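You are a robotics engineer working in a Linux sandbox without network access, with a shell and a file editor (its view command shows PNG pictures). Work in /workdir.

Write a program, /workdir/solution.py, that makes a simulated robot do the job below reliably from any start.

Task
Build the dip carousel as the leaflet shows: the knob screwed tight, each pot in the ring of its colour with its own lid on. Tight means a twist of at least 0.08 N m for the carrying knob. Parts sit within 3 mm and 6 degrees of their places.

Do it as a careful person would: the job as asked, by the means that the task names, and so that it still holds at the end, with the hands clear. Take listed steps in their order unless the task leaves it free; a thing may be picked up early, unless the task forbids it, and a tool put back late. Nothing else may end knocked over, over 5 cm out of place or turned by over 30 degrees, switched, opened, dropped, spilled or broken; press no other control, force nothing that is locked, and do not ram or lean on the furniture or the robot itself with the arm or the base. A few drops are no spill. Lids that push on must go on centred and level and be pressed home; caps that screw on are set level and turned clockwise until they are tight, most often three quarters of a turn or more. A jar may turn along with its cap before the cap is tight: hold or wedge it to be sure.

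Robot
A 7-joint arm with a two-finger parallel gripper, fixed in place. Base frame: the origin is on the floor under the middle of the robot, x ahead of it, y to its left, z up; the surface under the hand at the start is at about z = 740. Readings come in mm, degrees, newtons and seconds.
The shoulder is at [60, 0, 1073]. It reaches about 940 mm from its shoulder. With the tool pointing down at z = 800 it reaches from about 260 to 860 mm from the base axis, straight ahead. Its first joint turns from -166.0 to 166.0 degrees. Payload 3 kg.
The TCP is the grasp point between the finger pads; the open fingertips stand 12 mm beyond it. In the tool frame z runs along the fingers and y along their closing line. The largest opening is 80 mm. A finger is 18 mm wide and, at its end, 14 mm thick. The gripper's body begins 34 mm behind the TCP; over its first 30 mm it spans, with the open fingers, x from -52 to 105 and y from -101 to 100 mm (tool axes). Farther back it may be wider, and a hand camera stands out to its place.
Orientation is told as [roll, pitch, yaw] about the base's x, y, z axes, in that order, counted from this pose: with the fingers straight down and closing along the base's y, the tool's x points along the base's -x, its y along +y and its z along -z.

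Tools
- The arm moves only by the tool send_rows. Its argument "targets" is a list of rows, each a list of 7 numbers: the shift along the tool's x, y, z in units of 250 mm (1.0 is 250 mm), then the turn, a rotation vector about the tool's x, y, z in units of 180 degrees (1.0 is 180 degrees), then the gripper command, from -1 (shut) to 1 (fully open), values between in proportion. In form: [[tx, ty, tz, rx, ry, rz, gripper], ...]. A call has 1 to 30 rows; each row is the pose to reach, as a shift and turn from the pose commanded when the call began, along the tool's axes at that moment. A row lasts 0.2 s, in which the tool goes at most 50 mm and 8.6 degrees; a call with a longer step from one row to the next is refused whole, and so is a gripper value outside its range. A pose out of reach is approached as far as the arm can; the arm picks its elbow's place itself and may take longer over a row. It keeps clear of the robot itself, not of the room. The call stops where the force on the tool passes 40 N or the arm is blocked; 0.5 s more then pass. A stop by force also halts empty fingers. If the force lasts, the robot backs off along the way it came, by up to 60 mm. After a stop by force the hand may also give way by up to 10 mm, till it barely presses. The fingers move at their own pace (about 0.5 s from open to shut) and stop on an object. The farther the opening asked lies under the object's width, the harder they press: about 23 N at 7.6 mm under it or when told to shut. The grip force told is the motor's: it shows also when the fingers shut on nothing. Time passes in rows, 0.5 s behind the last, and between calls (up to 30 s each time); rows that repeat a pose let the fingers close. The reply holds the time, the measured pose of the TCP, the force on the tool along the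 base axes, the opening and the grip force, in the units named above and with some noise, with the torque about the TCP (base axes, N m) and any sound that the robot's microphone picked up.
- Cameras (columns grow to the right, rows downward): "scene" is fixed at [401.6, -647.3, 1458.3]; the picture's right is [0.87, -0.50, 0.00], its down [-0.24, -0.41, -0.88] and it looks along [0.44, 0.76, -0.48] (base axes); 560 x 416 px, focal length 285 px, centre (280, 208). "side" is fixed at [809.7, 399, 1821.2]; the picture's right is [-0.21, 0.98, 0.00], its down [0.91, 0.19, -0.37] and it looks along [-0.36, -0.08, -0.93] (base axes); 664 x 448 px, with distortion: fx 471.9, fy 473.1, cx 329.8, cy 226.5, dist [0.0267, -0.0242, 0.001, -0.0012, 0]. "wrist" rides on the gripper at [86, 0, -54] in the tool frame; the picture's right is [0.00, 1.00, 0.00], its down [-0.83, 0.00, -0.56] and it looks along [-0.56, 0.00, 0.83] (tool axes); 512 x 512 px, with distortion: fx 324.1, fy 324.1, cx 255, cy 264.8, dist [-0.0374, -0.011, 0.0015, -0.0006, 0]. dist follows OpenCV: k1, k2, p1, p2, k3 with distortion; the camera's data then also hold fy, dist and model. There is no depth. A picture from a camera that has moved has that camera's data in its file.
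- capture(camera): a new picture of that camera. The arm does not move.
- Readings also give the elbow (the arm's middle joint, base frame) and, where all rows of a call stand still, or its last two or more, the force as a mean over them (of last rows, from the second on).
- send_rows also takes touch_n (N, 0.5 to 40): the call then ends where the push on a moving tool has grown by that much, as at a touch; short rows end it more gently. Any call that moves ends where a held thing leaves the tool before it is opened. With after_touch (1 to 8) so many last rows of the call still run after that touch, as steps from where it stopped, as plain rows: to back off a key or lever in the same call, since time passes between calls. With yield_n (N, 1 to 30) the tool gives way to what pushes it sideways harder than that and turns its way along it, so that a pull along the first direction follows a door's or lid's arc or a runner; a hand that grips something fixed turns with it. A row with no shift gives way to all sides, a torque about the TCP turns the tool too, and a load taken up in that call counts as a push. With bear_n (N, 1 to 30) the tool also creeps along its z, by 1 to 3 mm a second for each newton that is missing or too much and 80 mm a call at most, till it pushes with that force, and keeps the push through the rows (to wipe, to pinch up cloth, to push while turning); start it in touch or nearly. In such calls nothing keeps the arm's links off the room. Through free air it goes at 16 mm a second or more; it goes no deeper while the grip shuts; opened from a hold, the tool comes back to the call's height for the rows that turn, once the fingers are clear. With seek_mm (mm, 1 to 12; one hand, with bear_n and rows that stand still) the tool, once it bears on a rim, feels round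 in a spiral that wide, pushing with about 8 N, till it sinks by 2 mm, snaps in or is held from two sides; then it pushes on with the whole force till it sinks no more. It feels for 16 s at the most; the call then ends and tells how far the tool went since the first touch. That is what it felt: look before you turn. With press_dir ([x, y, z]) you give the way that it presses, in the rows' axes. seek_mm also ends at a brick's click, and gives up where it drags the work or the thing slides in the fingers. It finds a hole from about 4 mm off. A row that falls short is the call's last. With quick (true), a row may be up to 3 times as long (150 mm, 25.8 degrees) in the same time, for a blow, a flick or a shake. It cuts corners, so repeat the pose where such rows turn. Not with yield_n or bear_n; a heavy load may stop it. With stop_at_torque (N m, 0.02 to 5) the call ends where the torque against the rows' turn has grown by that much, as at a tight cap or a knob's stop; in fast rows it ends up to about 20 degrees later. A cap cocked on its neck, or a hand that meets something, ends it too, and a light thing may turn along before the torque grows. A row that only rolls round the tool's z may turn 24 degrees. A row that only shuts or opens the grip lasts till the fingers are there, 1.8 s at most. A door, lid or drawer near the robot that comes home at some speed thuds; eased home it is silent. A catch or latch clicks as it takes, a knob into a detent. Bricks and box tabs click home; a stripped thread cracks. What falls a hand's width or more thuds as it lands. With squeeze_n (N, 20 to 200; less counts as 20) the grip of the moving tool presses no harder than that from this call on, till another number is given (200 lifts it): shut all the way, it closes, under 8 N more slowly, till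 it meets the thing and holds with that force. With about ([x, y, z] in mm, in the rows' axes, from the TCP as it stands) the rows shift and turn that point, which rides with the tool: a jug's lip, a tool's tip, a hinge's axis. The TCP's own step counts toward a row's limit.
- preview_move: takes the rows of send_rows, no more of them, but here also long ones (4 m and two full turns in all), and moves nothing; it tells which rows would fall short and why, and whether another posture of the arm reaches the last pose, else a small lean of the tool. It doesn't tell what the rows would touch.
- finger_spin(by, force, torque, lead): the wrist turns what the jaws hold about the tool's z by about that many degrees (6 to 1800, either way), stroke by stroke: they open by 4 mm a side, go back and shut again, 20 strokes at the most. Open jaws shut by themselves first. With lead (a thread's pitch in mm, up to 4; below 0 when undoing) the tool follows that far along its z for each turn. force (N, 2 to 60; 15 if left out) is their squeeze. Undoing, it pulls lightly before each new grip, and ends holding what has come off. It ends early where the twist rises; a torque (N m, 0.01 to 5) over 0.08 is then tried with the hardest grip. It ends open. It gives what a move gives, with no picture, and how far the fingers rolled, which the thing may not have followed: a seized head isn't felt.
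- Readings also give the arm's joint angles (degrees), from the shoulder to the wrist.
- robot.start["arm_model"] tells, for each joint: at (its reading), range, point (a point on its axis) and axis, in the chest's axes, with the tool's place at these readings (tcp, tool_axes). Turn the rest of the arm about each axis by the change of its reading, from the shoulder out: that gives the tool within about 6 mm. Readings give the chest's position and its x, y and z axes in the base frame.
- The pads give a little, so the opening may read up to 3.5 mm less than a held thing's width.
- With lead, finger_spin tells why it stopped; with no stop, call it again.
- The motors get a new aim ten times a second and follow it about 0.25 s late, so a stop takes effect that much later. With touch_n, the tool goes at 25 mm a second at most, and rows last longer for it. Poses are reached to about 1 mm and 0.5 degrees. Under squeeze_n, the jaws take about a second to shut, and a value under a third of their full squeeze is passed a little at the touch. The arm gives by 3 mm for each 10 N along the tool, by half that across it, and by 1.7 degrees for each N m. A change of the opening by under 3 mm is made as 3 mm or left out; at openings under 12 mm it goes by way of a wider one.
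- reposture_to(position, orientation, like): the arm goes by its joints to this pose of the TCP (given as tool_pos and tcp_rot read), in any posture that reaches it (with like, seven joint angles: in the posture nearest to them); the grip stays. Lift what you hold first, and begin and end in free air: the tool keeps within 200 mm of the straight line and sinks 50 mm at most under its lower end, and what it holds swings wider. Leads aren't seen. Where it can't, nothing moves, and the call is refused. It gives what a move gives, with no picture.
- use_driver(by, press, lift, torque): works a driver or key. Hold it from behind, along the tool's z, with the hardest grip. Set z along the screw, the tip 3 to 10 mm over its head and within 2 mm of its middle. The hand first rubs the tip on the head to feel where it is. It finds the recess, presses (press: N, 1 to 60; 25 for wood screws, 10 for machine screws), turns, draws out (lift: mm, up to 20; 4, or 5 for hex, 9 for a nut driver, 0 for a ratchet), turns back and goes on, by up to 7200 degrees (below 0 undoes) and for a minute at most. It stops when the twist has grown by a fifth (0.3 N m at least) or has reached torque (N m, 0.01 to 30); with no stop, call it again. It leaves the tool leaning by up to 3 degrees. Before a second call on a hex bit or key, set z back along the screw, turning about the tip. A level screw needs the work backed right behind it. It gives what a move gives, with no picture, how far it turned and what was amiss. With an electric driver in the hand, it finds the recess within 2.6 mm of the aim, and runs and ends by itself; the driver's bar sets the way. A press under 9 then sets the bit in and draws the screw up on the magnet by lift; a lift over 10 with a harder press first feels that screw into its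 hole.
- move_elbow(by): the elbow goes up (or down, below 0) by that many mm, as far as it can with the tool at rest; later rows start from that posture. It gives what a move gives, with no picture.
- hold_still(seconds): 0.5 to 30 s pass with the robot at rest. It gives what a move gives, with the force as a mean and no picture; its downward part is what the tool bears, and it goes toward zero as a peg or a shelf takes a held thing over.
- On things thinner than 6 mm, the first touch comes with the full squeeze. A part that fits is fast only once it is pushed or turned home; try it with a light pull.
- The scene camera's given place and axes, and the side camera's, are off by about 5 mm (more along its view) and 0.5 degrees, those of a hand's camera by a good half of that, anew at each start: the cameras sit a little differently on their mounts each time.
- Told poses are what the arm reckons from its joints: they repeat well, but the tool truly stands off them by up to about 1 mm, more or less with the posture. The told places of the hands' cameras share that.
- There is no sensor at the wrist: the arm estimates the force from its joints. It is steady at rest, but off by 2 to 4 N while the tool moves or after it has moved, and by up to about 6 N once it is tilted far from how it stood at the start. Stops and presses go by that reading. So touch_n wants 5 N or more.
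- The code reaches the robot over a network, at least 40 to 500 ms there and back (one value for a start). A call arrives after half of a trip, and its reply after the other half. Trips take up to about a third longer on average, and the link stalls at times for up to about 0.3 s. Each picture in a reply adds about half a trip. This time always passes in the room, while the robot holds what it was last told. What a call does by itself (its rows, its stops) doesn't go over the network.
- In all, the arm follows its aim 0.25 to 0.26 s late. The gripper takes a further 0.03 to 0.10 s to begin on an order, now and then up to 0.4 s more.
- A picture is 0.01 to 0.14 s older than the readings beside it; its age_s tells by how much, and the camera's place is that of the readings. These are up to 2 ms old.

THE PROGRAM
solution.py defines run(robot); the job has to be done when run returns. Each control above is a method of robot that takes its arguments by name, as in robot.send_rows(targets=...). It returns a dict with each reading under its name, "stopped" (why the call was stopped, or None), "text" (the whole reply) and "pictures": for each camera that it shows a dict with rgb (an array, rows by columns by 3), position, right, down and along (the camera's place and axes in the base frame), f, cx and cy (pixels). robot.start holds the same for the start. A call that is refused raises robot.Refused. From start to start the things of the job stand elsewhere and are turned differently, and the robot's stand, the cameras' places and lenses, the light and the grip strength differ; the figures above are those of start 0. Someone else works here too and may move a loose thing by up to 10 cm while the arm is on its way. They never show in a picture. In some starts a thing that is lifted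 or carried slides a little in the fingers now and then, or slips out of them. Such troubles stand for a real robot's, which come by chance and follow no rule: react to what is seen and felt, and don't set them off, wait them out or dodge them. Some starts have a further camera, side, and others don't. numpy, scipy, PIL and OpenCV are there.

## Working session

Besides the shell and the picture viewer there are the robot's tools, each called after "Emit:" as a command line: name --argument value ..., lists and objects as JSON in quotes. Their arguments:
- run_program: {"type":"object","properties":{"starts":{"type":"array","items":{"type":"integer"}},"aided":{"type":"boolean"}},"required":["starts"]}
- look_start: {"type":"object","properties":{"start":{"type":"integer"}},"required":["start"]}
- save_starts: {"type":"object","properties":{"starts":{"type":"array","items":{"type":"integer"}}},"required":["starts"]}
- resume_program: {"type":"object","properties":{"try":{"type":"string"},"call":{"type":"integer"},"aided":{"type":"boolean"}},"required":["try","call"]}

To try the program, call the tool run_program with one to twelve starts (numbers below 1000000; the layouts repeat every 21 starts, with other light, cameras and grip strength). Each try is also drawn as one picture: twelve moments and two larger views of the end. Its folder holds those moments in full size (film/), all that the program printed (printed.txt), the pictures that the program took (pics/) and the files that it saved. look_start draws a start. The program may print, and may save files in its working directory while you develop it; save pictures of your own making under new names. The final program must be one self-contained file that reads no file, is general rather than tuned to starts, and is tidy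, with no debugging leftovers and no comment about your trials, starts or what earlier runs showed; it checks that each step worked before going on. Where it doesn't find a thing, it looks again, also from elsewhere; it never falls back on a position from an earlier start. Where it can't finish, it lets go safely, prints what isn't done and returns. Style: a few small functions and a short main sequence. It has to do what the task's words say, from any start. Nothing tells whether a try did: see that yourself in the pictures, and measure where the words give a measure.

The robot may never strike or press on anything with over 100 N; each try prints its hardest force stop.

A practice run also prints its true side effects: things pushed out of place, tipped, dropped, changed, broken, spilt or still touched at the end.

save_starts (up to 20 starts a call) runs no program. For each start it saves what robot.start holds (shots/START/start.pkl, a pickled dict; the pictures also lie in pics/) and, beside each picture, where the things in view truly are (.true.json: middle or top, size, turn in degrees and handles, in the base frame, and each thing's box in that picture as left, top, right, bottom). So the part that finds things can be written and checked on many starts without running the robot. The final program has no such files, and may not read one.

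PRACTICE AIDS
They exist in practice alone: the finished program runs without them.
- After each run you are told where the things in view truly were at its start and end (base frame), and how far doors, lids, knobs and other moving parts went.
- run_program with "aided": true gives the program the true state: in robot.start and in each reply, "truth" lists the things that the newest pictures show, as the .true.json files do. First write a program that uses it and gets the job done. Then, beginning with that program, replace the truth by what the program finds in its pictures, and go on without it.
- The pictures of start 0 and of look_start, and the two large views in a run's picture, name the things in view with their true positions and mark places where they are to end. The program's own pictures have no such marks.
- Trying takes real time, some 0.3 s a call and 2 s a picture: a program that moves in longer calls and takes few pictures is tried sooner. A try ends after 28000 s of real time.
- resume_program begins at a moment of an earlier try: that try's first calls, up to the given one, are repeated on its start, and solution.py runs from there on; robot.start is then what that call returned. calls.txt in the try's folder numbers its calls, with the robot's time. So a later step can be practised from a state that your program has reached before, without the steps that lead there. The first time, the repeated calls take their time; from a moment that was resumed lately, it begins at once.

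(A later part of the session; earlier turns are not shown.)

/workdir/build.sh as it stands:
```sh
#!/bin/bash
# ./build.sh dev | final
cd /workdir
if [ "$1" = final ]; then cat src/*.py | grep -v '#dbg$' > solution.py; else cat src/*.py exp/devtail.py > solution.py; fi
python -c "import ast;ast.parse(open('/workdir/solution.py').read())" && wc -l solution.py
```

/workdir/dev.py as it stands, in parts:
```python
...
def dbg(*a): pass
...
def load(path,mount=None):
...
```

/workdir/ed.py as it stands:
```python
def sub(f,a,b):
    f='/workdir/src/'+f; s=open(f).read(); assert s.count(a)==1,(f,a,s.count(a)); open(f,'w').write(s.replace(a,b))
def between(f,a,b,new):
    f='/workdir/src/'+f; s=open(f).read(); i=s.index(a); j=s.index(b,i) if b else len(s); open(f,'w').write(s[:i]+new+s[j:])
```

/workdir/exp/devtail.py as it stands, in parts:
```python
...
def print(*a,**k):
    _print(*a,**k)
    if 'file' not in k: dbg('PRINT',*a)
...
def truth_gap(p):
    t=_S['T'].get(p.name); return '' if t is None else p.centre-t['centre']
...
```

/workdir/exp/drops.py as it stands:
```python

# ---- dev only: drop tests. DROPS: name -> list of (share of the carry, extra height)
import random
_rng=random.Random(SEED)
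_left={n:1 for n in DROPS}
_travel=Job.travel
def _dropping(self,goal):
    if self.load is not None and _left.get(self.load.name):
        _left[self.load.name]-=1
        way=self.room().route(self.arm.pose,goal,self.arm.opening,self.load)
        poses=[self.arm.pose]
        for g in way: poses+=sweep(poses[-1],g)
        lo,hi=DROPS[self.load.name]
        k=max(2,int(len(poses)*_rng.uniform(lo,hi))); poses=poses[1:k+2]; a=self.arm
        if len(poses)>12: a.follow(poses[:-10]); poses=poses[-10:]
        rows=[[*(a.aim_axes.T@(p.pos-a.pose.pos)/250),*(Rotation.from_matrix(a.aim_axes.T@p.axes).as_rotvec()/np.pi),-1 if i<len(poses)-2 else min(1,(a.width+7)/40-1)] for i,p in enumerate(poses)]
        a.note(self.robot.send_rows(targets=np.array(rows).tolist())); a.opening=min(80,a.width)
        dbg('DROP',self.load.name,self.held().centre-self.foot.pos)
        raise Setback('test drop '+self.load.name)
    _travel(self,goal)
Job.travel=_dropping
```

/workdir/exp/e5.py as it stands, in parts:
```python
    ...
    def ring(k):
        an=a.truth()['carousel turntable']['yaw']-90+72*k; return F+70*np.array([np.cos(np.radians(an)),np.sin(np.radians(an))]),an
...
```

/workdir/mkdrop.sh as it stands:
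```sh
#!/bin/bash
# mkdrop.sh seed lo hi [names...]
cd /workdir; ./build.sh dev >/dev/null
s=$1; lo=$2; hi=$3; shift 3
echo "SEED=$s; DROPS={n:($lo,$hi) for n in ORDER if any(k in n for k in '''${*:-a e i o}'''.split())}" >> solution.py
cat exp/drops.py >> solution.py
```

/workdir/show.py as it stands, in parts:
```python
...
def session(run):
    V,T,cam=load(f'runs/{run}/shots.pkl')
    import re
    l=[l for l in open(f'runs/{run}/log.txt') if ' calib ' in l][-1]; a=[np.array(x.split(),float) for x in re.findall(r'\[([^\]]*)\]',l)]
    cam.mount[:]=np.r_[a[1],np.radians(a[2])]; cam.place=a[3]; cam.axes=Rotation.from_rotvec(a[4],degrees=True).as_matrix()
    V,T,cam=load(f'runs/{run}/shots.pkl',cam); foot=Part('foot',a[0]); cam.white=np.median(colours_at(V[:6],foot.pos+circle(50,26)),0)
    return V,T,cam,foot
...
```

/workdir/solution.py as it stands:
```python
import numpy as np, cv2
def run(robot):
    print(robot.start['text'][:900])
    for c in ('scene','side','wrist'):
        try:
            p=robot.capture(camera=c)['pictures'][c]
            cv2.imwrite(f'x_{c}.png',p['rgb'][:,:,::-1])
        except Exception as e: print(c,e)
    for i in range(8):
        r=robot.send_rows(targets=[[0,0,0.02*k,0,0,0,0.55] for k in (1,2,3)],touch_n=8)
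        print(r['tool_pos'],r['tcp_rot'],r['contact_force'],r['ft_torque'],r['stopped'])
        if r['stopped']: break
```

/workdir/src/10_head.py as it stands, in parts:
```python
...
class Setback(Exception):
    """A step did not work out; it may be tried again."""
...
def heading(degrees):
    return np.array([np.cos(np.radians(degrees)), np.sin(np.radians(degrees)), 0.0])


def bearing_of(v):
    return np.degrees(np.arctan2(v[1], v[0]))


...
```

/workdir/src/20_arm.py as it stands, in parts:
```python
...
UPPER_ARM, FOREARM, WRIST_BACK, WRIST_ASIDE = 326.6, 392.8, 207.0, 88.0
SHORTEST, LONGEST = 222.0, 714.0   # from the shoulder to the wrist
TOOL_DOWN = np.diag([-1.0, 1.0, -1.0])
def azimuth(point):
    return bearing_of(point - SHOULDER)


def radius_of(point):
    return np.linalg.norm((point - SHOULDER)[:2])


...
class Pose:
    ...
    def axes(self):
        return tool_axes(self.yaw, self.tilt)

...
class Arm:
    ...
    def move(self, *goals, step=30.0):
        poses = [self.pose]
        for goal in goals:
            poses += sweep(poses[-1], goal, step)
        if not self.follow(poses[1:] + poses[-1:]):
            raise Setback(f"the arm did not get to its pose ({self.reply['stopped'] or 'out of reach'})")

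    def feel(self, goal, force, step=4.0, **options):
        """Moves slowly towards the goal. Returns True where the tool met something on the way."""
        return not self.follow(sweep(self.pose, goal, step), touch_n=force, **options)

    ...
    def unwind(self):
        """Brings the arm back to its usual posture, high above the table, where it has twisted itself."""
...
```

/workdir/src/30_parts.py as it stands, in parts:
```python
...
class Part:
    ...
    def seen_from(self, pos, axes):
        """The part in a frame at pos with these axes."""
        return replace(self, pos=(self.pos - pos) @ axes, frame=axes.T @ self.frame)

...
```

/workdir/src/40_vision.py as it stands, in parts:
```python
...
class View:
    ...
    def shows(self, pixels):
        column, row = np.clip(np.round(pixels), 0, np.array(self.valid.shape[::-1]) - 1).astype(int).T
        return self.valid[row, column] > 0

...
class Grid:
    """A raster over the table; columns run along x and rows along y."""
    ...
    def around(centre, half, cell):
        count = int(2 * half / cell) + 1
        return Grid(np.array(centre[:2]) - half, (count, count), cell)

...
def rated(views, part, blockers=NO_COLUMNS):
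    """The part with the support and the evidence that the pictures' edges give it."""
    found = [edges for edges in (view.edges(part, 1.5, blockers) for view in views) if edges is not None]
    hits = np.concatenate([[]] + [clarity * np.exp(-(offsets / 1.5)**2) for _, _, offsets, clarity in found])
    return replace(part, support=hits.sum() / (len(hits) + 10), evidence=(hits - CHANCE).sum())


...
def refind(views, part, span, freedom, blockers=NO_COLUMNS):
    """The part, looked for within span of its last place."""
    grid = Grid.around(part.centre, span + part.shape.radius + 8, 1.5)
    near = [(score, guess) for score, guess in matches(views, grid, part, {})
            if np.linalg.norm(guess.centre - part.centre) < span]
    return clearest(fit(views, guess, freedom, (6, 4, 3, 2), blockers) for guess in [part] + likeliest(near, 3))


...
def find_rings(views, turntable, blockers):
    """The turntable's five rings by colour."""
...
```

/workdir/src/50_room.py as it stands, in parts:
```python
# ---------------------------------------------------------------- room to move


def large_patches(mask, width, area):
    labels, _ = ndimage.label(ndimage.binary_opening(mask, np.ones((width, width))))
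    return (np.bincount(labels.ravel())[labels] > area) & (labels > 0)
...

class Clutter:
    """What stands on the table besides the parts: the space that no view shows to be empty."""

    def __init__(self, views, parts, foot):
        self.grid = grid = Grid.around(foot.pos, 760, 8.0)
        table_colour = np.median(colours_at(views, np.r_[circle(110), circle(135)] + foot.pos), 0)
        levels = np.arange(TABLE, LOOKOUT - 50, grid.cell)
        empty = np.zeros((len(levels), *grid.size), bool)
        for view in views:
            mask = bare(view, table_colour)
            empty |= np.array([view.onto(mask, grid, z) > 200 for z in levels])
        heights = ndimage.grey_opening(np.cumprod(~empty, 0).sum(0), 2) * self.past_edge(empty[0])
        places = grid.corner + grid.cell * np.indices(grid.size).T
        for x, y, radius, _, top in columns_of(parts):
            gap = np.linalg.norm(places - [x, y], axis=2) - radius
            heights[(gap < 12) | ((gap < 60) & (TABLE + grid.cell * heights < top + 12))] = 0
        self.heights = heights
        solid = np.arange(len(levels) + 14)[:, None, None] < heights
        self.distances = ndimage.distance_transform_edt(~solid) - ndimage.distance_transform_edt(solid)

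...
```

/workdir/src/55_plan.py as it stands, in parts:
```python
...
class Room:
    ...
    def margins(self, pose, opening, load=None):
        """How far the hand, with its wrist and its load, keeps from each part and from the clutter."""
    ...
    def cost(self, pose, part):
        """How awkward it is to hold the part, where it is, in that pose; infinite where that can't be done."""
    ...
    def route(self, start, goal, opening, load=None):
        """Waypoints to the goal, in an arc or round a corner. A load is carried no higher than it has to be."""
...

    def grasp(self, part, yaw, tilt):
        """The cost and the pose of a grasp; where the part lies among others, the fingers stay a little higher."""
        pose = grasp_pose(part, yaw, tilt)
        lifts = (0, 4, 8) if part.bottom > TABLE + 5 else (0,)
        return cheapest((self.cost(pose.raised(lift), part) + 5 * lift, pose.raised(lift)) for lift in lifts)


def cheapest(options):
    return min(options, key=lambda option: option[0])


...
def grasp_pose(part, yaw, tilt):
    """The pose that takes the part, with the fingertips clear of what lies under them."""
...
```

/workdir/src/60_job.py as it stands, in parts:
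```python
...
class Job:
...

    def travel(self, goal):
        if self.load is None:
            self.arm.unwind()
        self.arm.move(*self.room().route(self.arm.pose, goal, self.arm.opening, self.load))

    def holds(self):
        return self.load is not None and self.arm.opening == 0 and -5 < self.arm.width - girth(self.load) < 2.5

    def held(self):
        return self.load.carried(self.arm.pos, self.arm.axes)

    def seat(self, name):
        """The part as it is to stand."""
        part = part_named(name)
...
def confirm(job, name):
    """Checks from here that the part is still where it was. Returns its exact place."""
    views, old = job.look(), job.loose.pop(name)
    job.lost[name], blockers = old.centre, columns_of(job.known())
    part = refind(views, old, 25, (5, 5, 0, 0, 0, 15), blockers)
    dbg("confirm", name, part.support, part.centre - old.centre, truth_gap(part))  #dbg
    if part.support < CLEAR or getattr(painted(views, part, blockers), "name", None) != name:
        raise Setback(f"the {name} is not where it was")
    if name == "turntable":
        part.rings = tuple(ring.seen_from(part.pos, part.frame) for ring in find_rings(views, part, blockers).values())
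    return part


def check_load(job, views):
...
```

View /workdir/v/m.png

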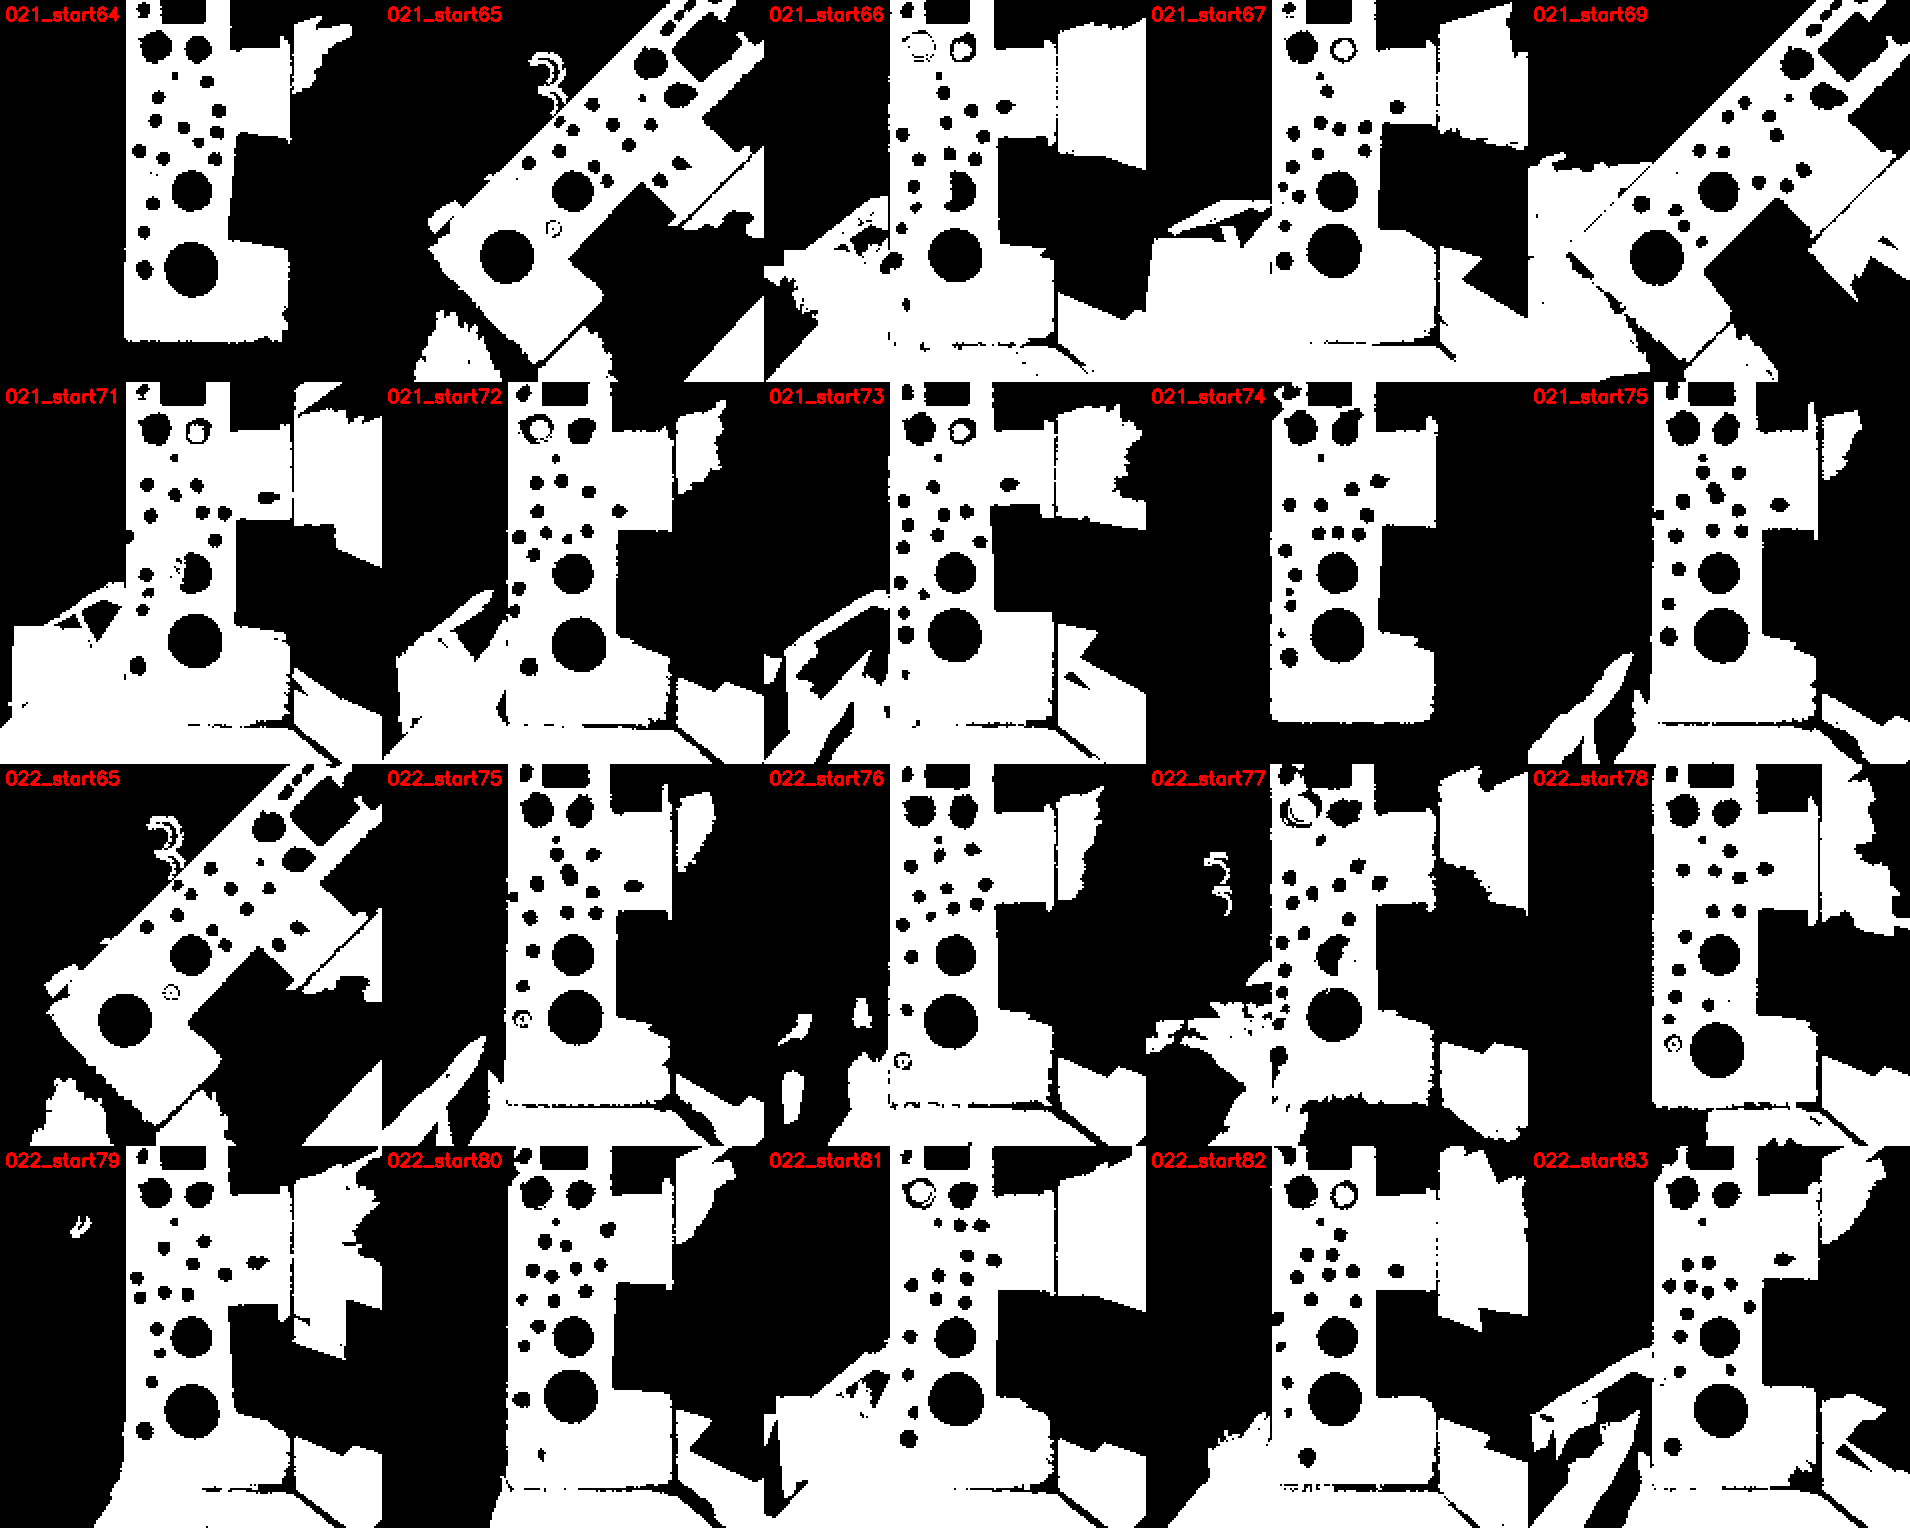

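```bash
cd /workdir && cat > /tmp/e.py <<'E'
from ed import *
sub('50_room.py','''        solid = np.arange(len(levels) + 14)[:, None, None] < heights
''','''        layers = np.arange(len(levels) + 14)[:, None, None]
        wall = before_wall(places - foot.pos[:2], empty[0], azimuth(foot.pos))
        solid = (layers < heights) | (wall < np.minimum(grid.cell * layers / 2, SILL))
''')
sub('50_room.py','''class Clutter:''','''def before_wall(places, table, ahead):
    """How far the places lie in front of the wall: the nearest line ahead along which no bare table shows."""
    near = places[ndimage.binary_erosion(table, np.ones((3, 3))) & (np.linalg.norm(places, axis=2) < 700)]
    lines = []
    for angle in ahead + np.arange(-70, 70):
        counts, bounds = np.histogram(near @ heading(angle)[:2], np.arange(0, 720, 8))
        lines.append((bounds[np.argmax(counts < 8)], angle))
    far, angle = min(lines)
    return far + 8 - places @ heading(angle)[:2]


class Clutter:''')
sub('50_room.py','''# ---------------------------------------------------------------- room to move

''','''# ---------------------------------------------------------------- room to move

SILL = 70.0   # how far things may jut out from the wall, above what the views take in

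''')
E
python /tmp/e.py && python - <<'E'
from dev import *
import re
for f in sorted(glob.glob('v/e_*.npy')):
    run=f[4:-4]; e=np.load(f)
    l=[l for l in open(f'runs/{run}/log.txt') if ' calib ' in l][-1]; foot=np.array(re.findall(r'\[([^\]]*)\]',l)[0].split(),float)
    grid=Grid.around(foot,760,8.0); places=grid.corner+grid.cell*np.indices(grid.size).T
    w=before_wall(places-foot[:2],e,azimuth(foot))
    print(run,round(w[95,95]),round(bearing_of([w[95,95]-w[95,96],w[95,95]-w[96,95]]),1))
E
```

```text
021_start64 392 0.9
021_start65 400 44.7
021_start66 400 0.3
021_start67 400 -0.2
021_start69 400 45.2
021_start71 400 1.0
021_start72 392 0.4
021_start73 400 -0.8
021_start74 392 0.2
021_start75 392 1.0
022_start65 400 44.7
022_start75 400 -0.0
022_start76 392 0.4
022_start77 384 1.1
022_start78 400 -0.1
022_start79 400 0.3
022_start80 400 -0.8
022_start81 392 0.4
022_start82 648 9.2
022_start83 392 0.2
```

```bash
cd /workdir && cat > /tmp/e.py <<'E'
from ed import *
sub('50_room.py','np.ones((3, 3))) & (np.linalg','np.ones((5, 5))) & (np.linalg')
sub('50_room.py','''        counts, bounds = np.histogram(near @ heading(angle)[:2], np.arange(0, 720, 8))
        lines.append((bounds[np.argmax(counts < 8)], angle))
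    far, angle = min(lines)
    return far + 8 - places''','''        counts, bounds = np.histogram(near @ heading(angle)[:2], np.arange(0, 720, 8))
        lines.append((bounds[np.argmax(counts < 10)], angle))
    far, angle = min(lines)
    return far + 20 - places''')
E
python /tmp/e.py && cat > t31.py <<'E'
from dev import *
import re
for f in sorted(glob.glob('v/e_*.npy')):
    run=f[4:-4]; e=np.load(f)
    l=[l for l in open(f'runs/{run}/log.txt') if ' calib ' in l][-1]; foot=np.array(re.findall(r'\[([^\]]*)\]',l)[0].split(),float)
    grid=Grid.around(foot,760,8.0); places=grid.corner+grid.cell*np.indices(grid.size).T
    w=before_wall(places-foot[:2],e,azimuth(foot))
    near=(places-foot[:2])[ndimage.binary_erosion(e,np.ones((5,5)))]; near=near[np.linalg.norm(near,axis=1)<700]
    H=np.array([np.histogram(near@heading(a)[:2],np.arange(0,720,8))[0] for a in azimuth(foot)+np.arange(-70,70)])
    print(run,round(w[95,95]),round(bearing_of([w[95,95]-w[95,96],w[95,95]-w[96,95]]),1),'least count nearer than 340:',H[:,:42].min(),'at wall',H[:,46:52].min())
E
python t31.py
```

```text
021_start64 236 67.9 least count nearer than 340: 7 at wall 0
021_start65 396 44.7 least count nearer than 340: 11 at wall 0
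021_start66 404 0.3 least count nearer than 340: 12 at wall 0
021_start67 20 76.8 least count nearer than 340: 7 at wall 0
021_start69 404 45.2 least count nearer than 340: 17 at wall 0
021_start71 404 1.0 least count nearer than 340: 14 at wall 0
021_start72 396 0.4 least count nearer than 340: 16 at wall 0
021_start73 44 80.2 least count nearer than 340: 7 at wall 0
021_start74 212 60.2 least count nearer than 340: 7 at wall 0
021_start75 212 72.0 least count nearer than 340: 6 at wall 0
022_start65 396 44.7 least count nearer than 340: 11 at wall 0
022_start75 204 76.0 least count nearer than 340: 6 at wall 0
022_start76 396 0.4 least count nearer than 340: 11 at wall 0
022_start77 212 88.1 least count nearer than 340: 9 at wall 0
022_start78 404 -0.1 least count nearer than 340: 10 at wall 0
022_start79 276 70.3 least count nearer than 340: 7 at wall 0
022_start80 188 68.2 least count nearer than 340: 6 at wall 0
022_start81 396 0.4 least count nearer than 340: 12 at wall 0
022_start82 212 88.2 least count nearer than 340: 8 at wall 10
022_start83 396 0.2 least count nearer than 340: 13 at wall 0
```

```bash
cd /workdir && cat > t31.py <<'E'
from dev import *
import re
for f in sorted(glob.glob('v/e_*.npy')):
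    run=f[4:-4]; e=np.load(f)
    l=[l for l in open(f'runs/{run}/log.txt') if ' calib ' in l][-1]; foot=np.array(re.findall(r'\[([^\]]*)\]',l)[0].split(),float)
    grid=Grid.around(foot,760,8.0); places=grid.corner+grid.cell*np.indices(grid.size).T
    near=(places-foot[:2])[ndimage.binary_erosion(e,np.ones((3,3)))]; near=near[np.linalg.norm(near,axis=1)<700]
    A=azimuth(foot)+np.arange(-45,45)
    H=np.array([np.histogram(near@heading(a)[:2],np.arange(0,720,8))[0] for a in A])
    D=H[:,:-3]-2*H[:,3:]
    i,j=np.unravel_index(D.argmax(),D.shape)
    out=D.copy(); out[:,44:50]=-99
    print(run,round(A[i],1),8*(j+3),D.max(),'other',out.max())
E
python t31.py
```

```text
021_start64 0.9 384 78 other 44
021_start65 45.7 392 91 other 30
021_start66 0.3 392 78 other 34
021_start67 -0.2 392 77 other 38
021_start69 45.2 400 88 other 35
021_start71 1.0 392 79 other 36
021_start72 0.4 384 73 other 38
021_start73 1.2 392 95 other 30
021_start74 0.2 384 81 other 41
021_start75 1.0 384 74 other 45
022_start65 44.7 392 90 other 29
022_start75 -0.0 392 63 other 44
022_start76 1.4 392 81 other 58
022_start77 1.1 376 71 other 33
022_start78 -0.1 392 92 other 36
022_start79 0.3 392 80 other 30
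022_start80 0.2 400 90 other 33
022_start81 0.4 384 74 other 34
022_start82 0.2 392 54 other 42
022_start83 0.2 392 79 other 31
```

```bash
cd /workdir && cat > /tmp/e.py <<'E'
from ed import *
between('50_room.py','def before_wall(','class Clutter:','''def before_wall(places, table, ahead):
    """How far the places lie in front of the wall: the line ahead along which the bare table ends most fully."""
    near = places[ndimage.binary_erosion(table, np.ones((3, 3))) & (np.linalg.norm(places, axis=2) < 700)]
    normals, bounds = [heading(ahead + angle)[:2] for angle in range(-45, 45)], np.arange(0, 720, 8)
    counts = np.array([np.histogram(near @ normal, bounds)[0] for normal in normals])
    drops = counts[:, :-3] - 2 * counts[:, 3:]
    normal, bound = np.unravel_index(drops.argmax(), drops.shape)
    return bounds[bound + 4] - places @ normals[normal]


''')
E
python /tmp/e.py; sed -n 1,60p src/50_room.py | grep -n "class Clutter" ; cat ed.py; cat t29.py
```

```text
30:class Clutter:
def sub(f,a,b):
    f='/workdir/src/'+f; s=open(f).read(); assert s.count(a)==1,(f,a,s.count(a)); open(f,'w').write(s.replace(a,b))
def between(f,a,b,new):
    f='/workdir/src/'+f; s=open(f).read(); i=s.index(a); j=s.index(b,i) if b else len(s); open(f,'w').write(s[:i]+new+s[j:])
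# offline planning for all layouts with true parts and boxes for the leaflet
import glob,json,sys
from dev import *
class Box:
    def __init__(s,L): s.L=L
    def clearance(s,p):
        d=np.full(p.shape[:-1],500.)
        for t in s.L:
            q=np.abs((p-t['centre'])@turn('z',t['yaw']))-np.array(t['size'])/2
            d=np.minimum(d,np.linalg.norm(np.maximum(q,0),axis=-1)+np.minimum(q.max(-1),0))
        return d
for s in map(int,sys.argv[1:]):
    T={}
    for f in glob.glob(f'shots/{s}/**/*.true.json',recursive=True)+glob.glob(f'shots/{s+21}/**/*.true.json',recursive=True):
        j=json.load(open(f)); j=j if isinstance(j,list) else j.get('things',j)
        for t in j: T[NAMES.get(t['name'],t['name'])]=t
    P={n:tpart(n,T[n]) for n in ORDER if n in T}; out=[]
    for n,p in list(P.items()):
        room=Room(Box([t for k,t in T.items() if 'leaflet' in k]),columns_of([q for k,q in P.items() if k!=n]),[])
        c,g=best_grasp(room,p,lambda l:0); P.pop(n)
        if c>12: out.append(f"{n} r{radius_of(p.pos):.0f} c{c:.0f}"+(f" y{wrap(g.yaw-azimuth(g.pos)):.0f} t{g.tilt}" if g else ''))
    print(s,out)
```

```bash
cd /workdir && sed -n 139,141p runs/022_start79/log.txt | cut -c1-200; cat > /tmp/e.py <<'E'
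from ed import *
sub('20_arm.py','SHORTEST, LONGEST = 222.0, 714.0','SHORTEST, LONGEST = 222.0, 716.0')
between('55_plan.py','    def grasp(self, part, yaw, tilt):','def cheapest','''    def grasp(self, part, yaw, tilt):
        """The cost and the pose of a grasp; where the part lies among others or far off, the grip may be shallow."""
        pose = grasp_pose(part, yaw, tilt)
        shorts = (0, 4, 8) if part.bottom > TABLE + 5 else (0, 3, 6) if radius_of(part.pos) > 870 else (0,)
        poses = [replace(pose, pos=pose.pos - short * pose.axes[:, 2]) for short in shorts]
        return cheapest((self.cost(pose, part) + 5 * short, pose) for short, pose in zip(shorts, poses))


''')
between('60_job.py','    def travel(self, goal):','    def holds(self):','''    def travel(self, goal):
        """Goes to the goal, clear of everything known; the last stretch is felt for where there is little room."""
        arm, room = self.arm, self.room()
        if self.load is None:
            arm.unwind()
        way = room.route(arm.pose, goal, arm.opening, self.load)
        if room.margins(goal, arm.opening)[1] > 25:
            return arm.move(*way)
        arm.move(*way[:-1])
        if arm.feel(goal, 15, step=5):
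            raise Setback("the hand met something on its way down")

''')
sub('60_job.py','''    dbg("confirm", name, part.support, part.centre - old.centre, truth_gap(part))  #dbg
''','''    if name == "turntable":
        rings = tuple(ring.seen_from(part.pos, part.frame) for ring in find_rings(views, part, blockers).values())
        part = rated(views, replace(part, rings=rings), blockers)
    dbg("confirm", name, part.support, part.centre - old.centre, truth_gap(part))  #dbg
''')
sub('60_job.py','''    if name == "turntable":
        part.rings = tuple(ring.seen_from(part.pos, part.frame) for ring in find_rings(views, part, blockers).values())
''','')
E
python /tmp/e.py; cat > t32.py <<'E'
from show import *
V,T,cam,foot=session('022_start83')
for i in (28,52,76):
    v=[V[i-1]]
    for d in ([0,0,0],[60,20,0],[-30,70,0],[0,-45,0]):
        old=Part('turntable',np.array([607.,580,740])+d)
        part=refind(v,old,25,(5,5,0,0,0,15)); s=part.support
        rings=tuple(r.seen_from(part.pos,part.frame) for r in find_rings(v,part,NO_COLUMNS).values())
        print(i,d,round(s,2),round(rated(v,replace(part,rings=rings)).support,2),part.pos.round(1))
E
python t32.py
```

```text
#434 p147 t1273 confirm green pot 0.77 [0.01 -0.22 0.00] [-0.11 -1.10 0.00]
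#437 p147 t1280 grip 47.60 [1.11 0.40 4.40] q [2.90 87.00 -14.40 34.80 -49.60 11.90 -106.40] [15.48 -119.64]
#441 p148 t1291    load green pot still 0.52 moved 0.71 [-0.02 0.16 -1.18] 0.01 TRUE [-0.57 -0.13 -1.69] 0
28 [0, 0, 0] 0.29 0.42 [605.9 579.7 740. ]
28 [60, 20, 0] 0.11 0.13 [669.6 577.5 740. ]
28 [-30, 70, 0] 0.07 0.08 [578.8 649.  740. ]
28 [0, -45, 0] 0.08 0.1 [606.8 535.  740. ]
52 [0, 0, 0] 0.28 0.42 [606.  580.2 740. ]
52 [60, 20, 0] 0.09 0.11 [667.6 601.8 740. ]
52 [-30, 70, 0] 0.1 0.09 [575.4 649.  740. ]
52 [0, -45, 0] 0.07 0.09 [607.2 533.4 740. ]
76 [0, 0, 0] 0.41 0.59 [606.8 580.3 740. ]
76 [60, 20, 0] 0.1 0.14 [667.8 601.4 740. ]
76 [-30, 70, 0] 0.11 0.1 [577.6 650.7 740. ]
76 [0, -45, 0] 0.08 0.09 [608.3 534.5 740. ]
```

```bash
cd /workdir && sed -i 's/SHORTEST, LONGEST = 222.0, 716.0/SHORTEST, LONGEST = 222.0, 714.0/' src/20_arm.py && ./mkdrop.sh 1 0.05 0.5 && python -c "import ast;ast.parse(open('solution.py').read())" && tail -22 solution.py | head -3
```

```text
SEED=1; DROPS={n:(0.05,0.5) for n in ORDER if any(k in n for k in '''a e i o'''.split())}

# ---- dev only: drop tests. DROPS: name -> list of (share of the carry, extra height)
```

Emit:
run_program --starts '[83,79,84]' --aided true

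```text
start 83: the program ran to its end; ended at 2430 s after 1145 calls; force stops 0; side effects: none; picture: runs/024_start83/film.png
truly, at the start (base frame, mm): bearing ring middle [443.0, 427.0, 747.0], turned -25.0 degrees; carousel turntable middle [607.0, 580.0, 753.0], turned 93.0 degrees; spacer tube middle [377.0, 468.0, 765.0], turned -94.0 degrees; garnish dish middle [414.0, 728.0, 747.0], turned 43.0 degrees; red dip pot middle [474.0, 2.0, 762.0], turned -115.0 degrees; red pot lid middle [559.0, -8.0, 755.0], turned 12.0 degrees; yellow dip pot middle [851.0, -19.0, 762.0], turned -173.0 degrees; yellow pot lid middle [446.0, 287.0, 755.0], turned 4.0 degrees; green dip pot middle [720.0, 170.0, 762.0], turned 93.0 degrees; green pot lid middle [472.0, 196.0, 755.0], turned 88.0 degrees; blue dip pot middle [555.0, 111.0, 762.0], turned -177.0 degrees; blue pot lid middle [486.0, 86.0, 755.0], turned -96.0 degrees; purple dip pot middle [647.0, 77.0, 762.0], turned -22.0 degrees; purple pot lid middle [405.0, 85.0, 755.0], turned -133.0 degrees; carrying knob middle [644.0, 419.0, 756.0], turned -110.0 degrees
truly, at the end (base frame, mm): bearing ring middle [600.0, 291.0, 773.0], turned -85.0 degrees; carousel turntable middle [599.0, 290.0, 793.0], turned 4.0 degrees; spacer tube middle [600.0, 290.0, 831.0], turned -156.0 degrees; garnish dish middle [600.0, 290.0, 863.0], turned 2.0 degrees; red dip pot middle [474.0, 2.0, 762.0], turned -115.0 degrees; red pot lid middle [559.0, -8.0, 755.0], turned 12.0 degrees; yellow dip pot middle [851.0, -19.0, 762.0], turned -173.0 degrees; yellow pot lid middle [446.0, 287.0, 755.0], turned 4.0 degrees; green dip pot middle [720.0, 170.0, 762.0], turned 93.0 degrees; green pot lid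 middle [472.0, 196.0, 755.0], turned 88.0 degrees; blue dip pot middle [555.0, 111.0, 762.0], turned -177.0 degrees; blue pot lid middle [486.0, 86.0, 755.0], turned -96.0 degrees; purple dip pot middle [647.0, 77.0, 762.0], turned -22.0 degrees; purple pot lid middle [405.0, 85.0, 755.0], turned -133.0 degrees; carrying knob middle [617.0, 415.0, 755.0], turned -55.0 degrees; marble carousel foot middle [600.0, 290.0, 806.0], turned -90.0 degrees
test drop bearing
test drop turntable
test drop spacer
test drop dish
test drop knob
the knob was not found
the knob was not found
the knob was not found
the knob was not found
the knob was not found
the knob was not found
the knob was not found
the knob was not found
the knob was not found
the knob was not found
the knob was not found
the knob was not found
the knob was not found
the knob was not found
the knob was not found
Not done: knob, red pot, yellow pot, green pot, blue pot, purple pot, red lid, yellow lid, green lid, blue lid, purple lid.

start 79: the program ran to its end; ended at 1985 s after 825 calls; force stops 0; side effects: none; picture: runs/024_start79/film.png
truly, at the start (base frame, mm): bearing ring middle [541.0, 471.0, 747.0], turned 7.0 degrees; carousel turntable middle [702.0, 585.0, 753.0], turned -177.0 degrees; spacer tube middle [775.0, 443.0, 765.0], turned -122.0 degrees; garnish dish middle [514.0, 664.0, 747.0], turned 77.0 degrees; red dip pot middle [832.0, 41.0, 762.0], turned -86.0 degrees; red pot lid middle [594.0, 112.0, 755.0], turned 100.0 degrees; yellow dip pot middle [684.0, 119.0, 762.0], turned 130.0 degrees; yellow pot lid middle [563.0, 257.0, 755.0], turned 22.0 degrees; green dip pot middle [952.0, -6.0, 762.0], turned 20.0 degrees; green pot lid middle [499.0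, 133.0, 755.0], turned 171.0 degrees; blue dip pot middle [748.0, -91.0, 762.0], turned 48.0 degrees; blue pot lid middle [484.0, 53.0, 755.0], turned 54.0 degrees; purple dip pot middle [590.0, -67.0, 762.0], turned -130.0 degrees; purple pot lid middle [707.0, -2.0, 755.0], turned -31.0 degrees; carrying knob middle [576.0, 354.0, 756.0], turned 179.0 degrees; marble carousel foot middle [700.0, 290.0, 806.0], turned -90.0 degrees
truly, at the end (base frame, mm): bearing ring middle [701.0, 290.0, 773.0], turned -13.0 degrees; carousel turntable middle [699.0, 290.0, 793.0], turned -137.0 degrees; spacer tube middle [758.0, 389.0, 765.0], turned -109.0 degrees; garnish dish middle [514.0, 664.0, 747.0], turned 77.0 degrees; red dip pot middle [832.0, 41.0, 762.0], turned -86.0 degrees; red pot lid middle [594.0, 112.0, 755.0], turned 100.0 degrees; yellow dip pot middle [684.0, 119.0, 762.0], turned 130.0 degrees; yellow pot lid middle [563.0, 257.0, 755.0], turned 22.0 degrees; green dip pot middle [952.0, -6.0, 762.0], turned 20.0 degrees; green pot lid middle [499.0, 133.0, 755.0], turned 171.0 degrees; blue dip pot middle [748.0, -91.0, 762.0], turned 48.0 degrees; blue pot lid middle [484.0, 53.0, 755.0], turned 54.0 degrees; purple dip pot middle [590.0, -67.0, 762.0], turned -130.0 degrees; purple pot lid middle [707.0, -2.0, 755.0], turned -31.0 degrees; carrying knob middle [576.0, 354.0, 756.0], turned 179.0 degrees; carousel leaflet middle [958.0, 373.0, 873.0], turned -94.0 degrees
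test drop bearing
test drop turntable
the turntable is not where it was
the turntable was not found
the turntable is not where it was
test drop spacer
there is no room to take the spacer
there is no room to take the spacer
there is no room to take the spacer
there is no room to take the spacer
there is no room to take the spacer
there is no room to take the spacer
there is no room to take the spacer
Not done: spacer, dish, knob, red pot, yellow pot, green pot, blue pot, purple pot, red lid, yellow lid, green lid, blue lid, purple lid.

start 84: the program ran to its end; ended at 1962 s after 927 calls; force stops 0; side effects: none; picture: runs/024_start84/film.png
truly, at the start (base frame, mm): bearing ring middle [461.0, 718.0, 747.0], turned 106.0 degrees; carousel turntable middle [638.0, 666.0, 753.0], turned 82.0 degrees; spacer tube middle [627.0, 436.0, 765.0], turned 101.0 degrees; garnish dish middle [438.0, 562.0, 747.0], turned 57.0 degrees; red dip pot middle [782.0, -21.0, 762.0], turned 76.0 degrees; red pot lid middle [480.0, 118.0, 755.0], turned 78.0 degrees; yellow dip pot middle [522.0, -61.0, 762.0], turned 58.0 degrees; yellow pot lid middle [647.0, 49.0, 755.0], turned 150.0 degrees; green dip pot middle [595.0, 154.0, 762.0], turned 167.0 degrees; green pot lid middle [391.0, 113.0, 755.0], turned 72.0 degrees; blue dip pot middle [413.0, -38.0, 762.0], turned 48.0 degrees; blue pot lid middle [512.0, 439.0, 755.0], turned -18.0 degrees; purple dip pot middle [595.0, -133.0, 762.0], turned 91.0 degrees; purple pot lid middle [604.0, -39.0, 755.0], turned -94.0 degrees; carrying knob middle [424.0, 337.0, 756.0], turned 152.0 degrees; wheel knob middle [535.0, -170.0, 751.0], turned -90.0 degrees
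truly, at the end (base frame, mm): bearing ring middle [600.0, 290.0, 773.0], turned 86.0 degrees; carousel turntable middle [600.0, 290.0, 793.0], turned 140.0 degrees; spacer tube middle [504.0, 377.0, 752.0], turned 49.0 degrees; garnish dish middle [437.0, 562.0, 747.0], turned 57.0 degrees; red dip pot middle [782.0, -21.0, 762.0], turned 76.0 degrees; red pot lid middle [480.0, 118.0, 755.0], turned 78.0 degrees; yellow dip pot middle [522.0, -61.0, 762.0], turned 58.0 degrees; yellow pot lid middle [647.0, 49.0, 755.0], turned 150.0 degrees; green dip pot middle [595.0, 154.0, 762.0], turned 167.0 degrees; green pot lid middle [391.0, 113.0, 755.0], turned 72.0 degrees; blue dip pot middle [413.0, -38.0, 762.0], turned 48.0 degrees; blue pot lid middle [511.0, 442.0, 755.0], turned -21.0 degrees; purple dip pot middle [595.0, -133.0, 762.0], turned 91.0 degrees; purple pot lid middle [604.0, -39.0, 755.0], turned -94.0 degrees; carrying knob middle [421.0, 333.0, 755.0], turned -121.0 degrees; marble carousel foot middle [600.0, 290.0, 806.0], turned -90.0 degrees
test drop bearing
test drop turntable
test drop spacer
the spacer was not found
the spacer was not found
the spacer was not found
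the spacer was not found
the spacer was not found
the spacer was not found
the spacer was not found
the spacer was not found
the spacer was not found
there is no room to take the spacer
the spacer was not found
the spacer was not found
the spacer was not found
the spacer was not found
Not done: spacer, dish, knob, red pot, yellow pot, green pot, blue pot, purple pot, red lid, yellow lid, green lid, blue lid, purple lid.
```

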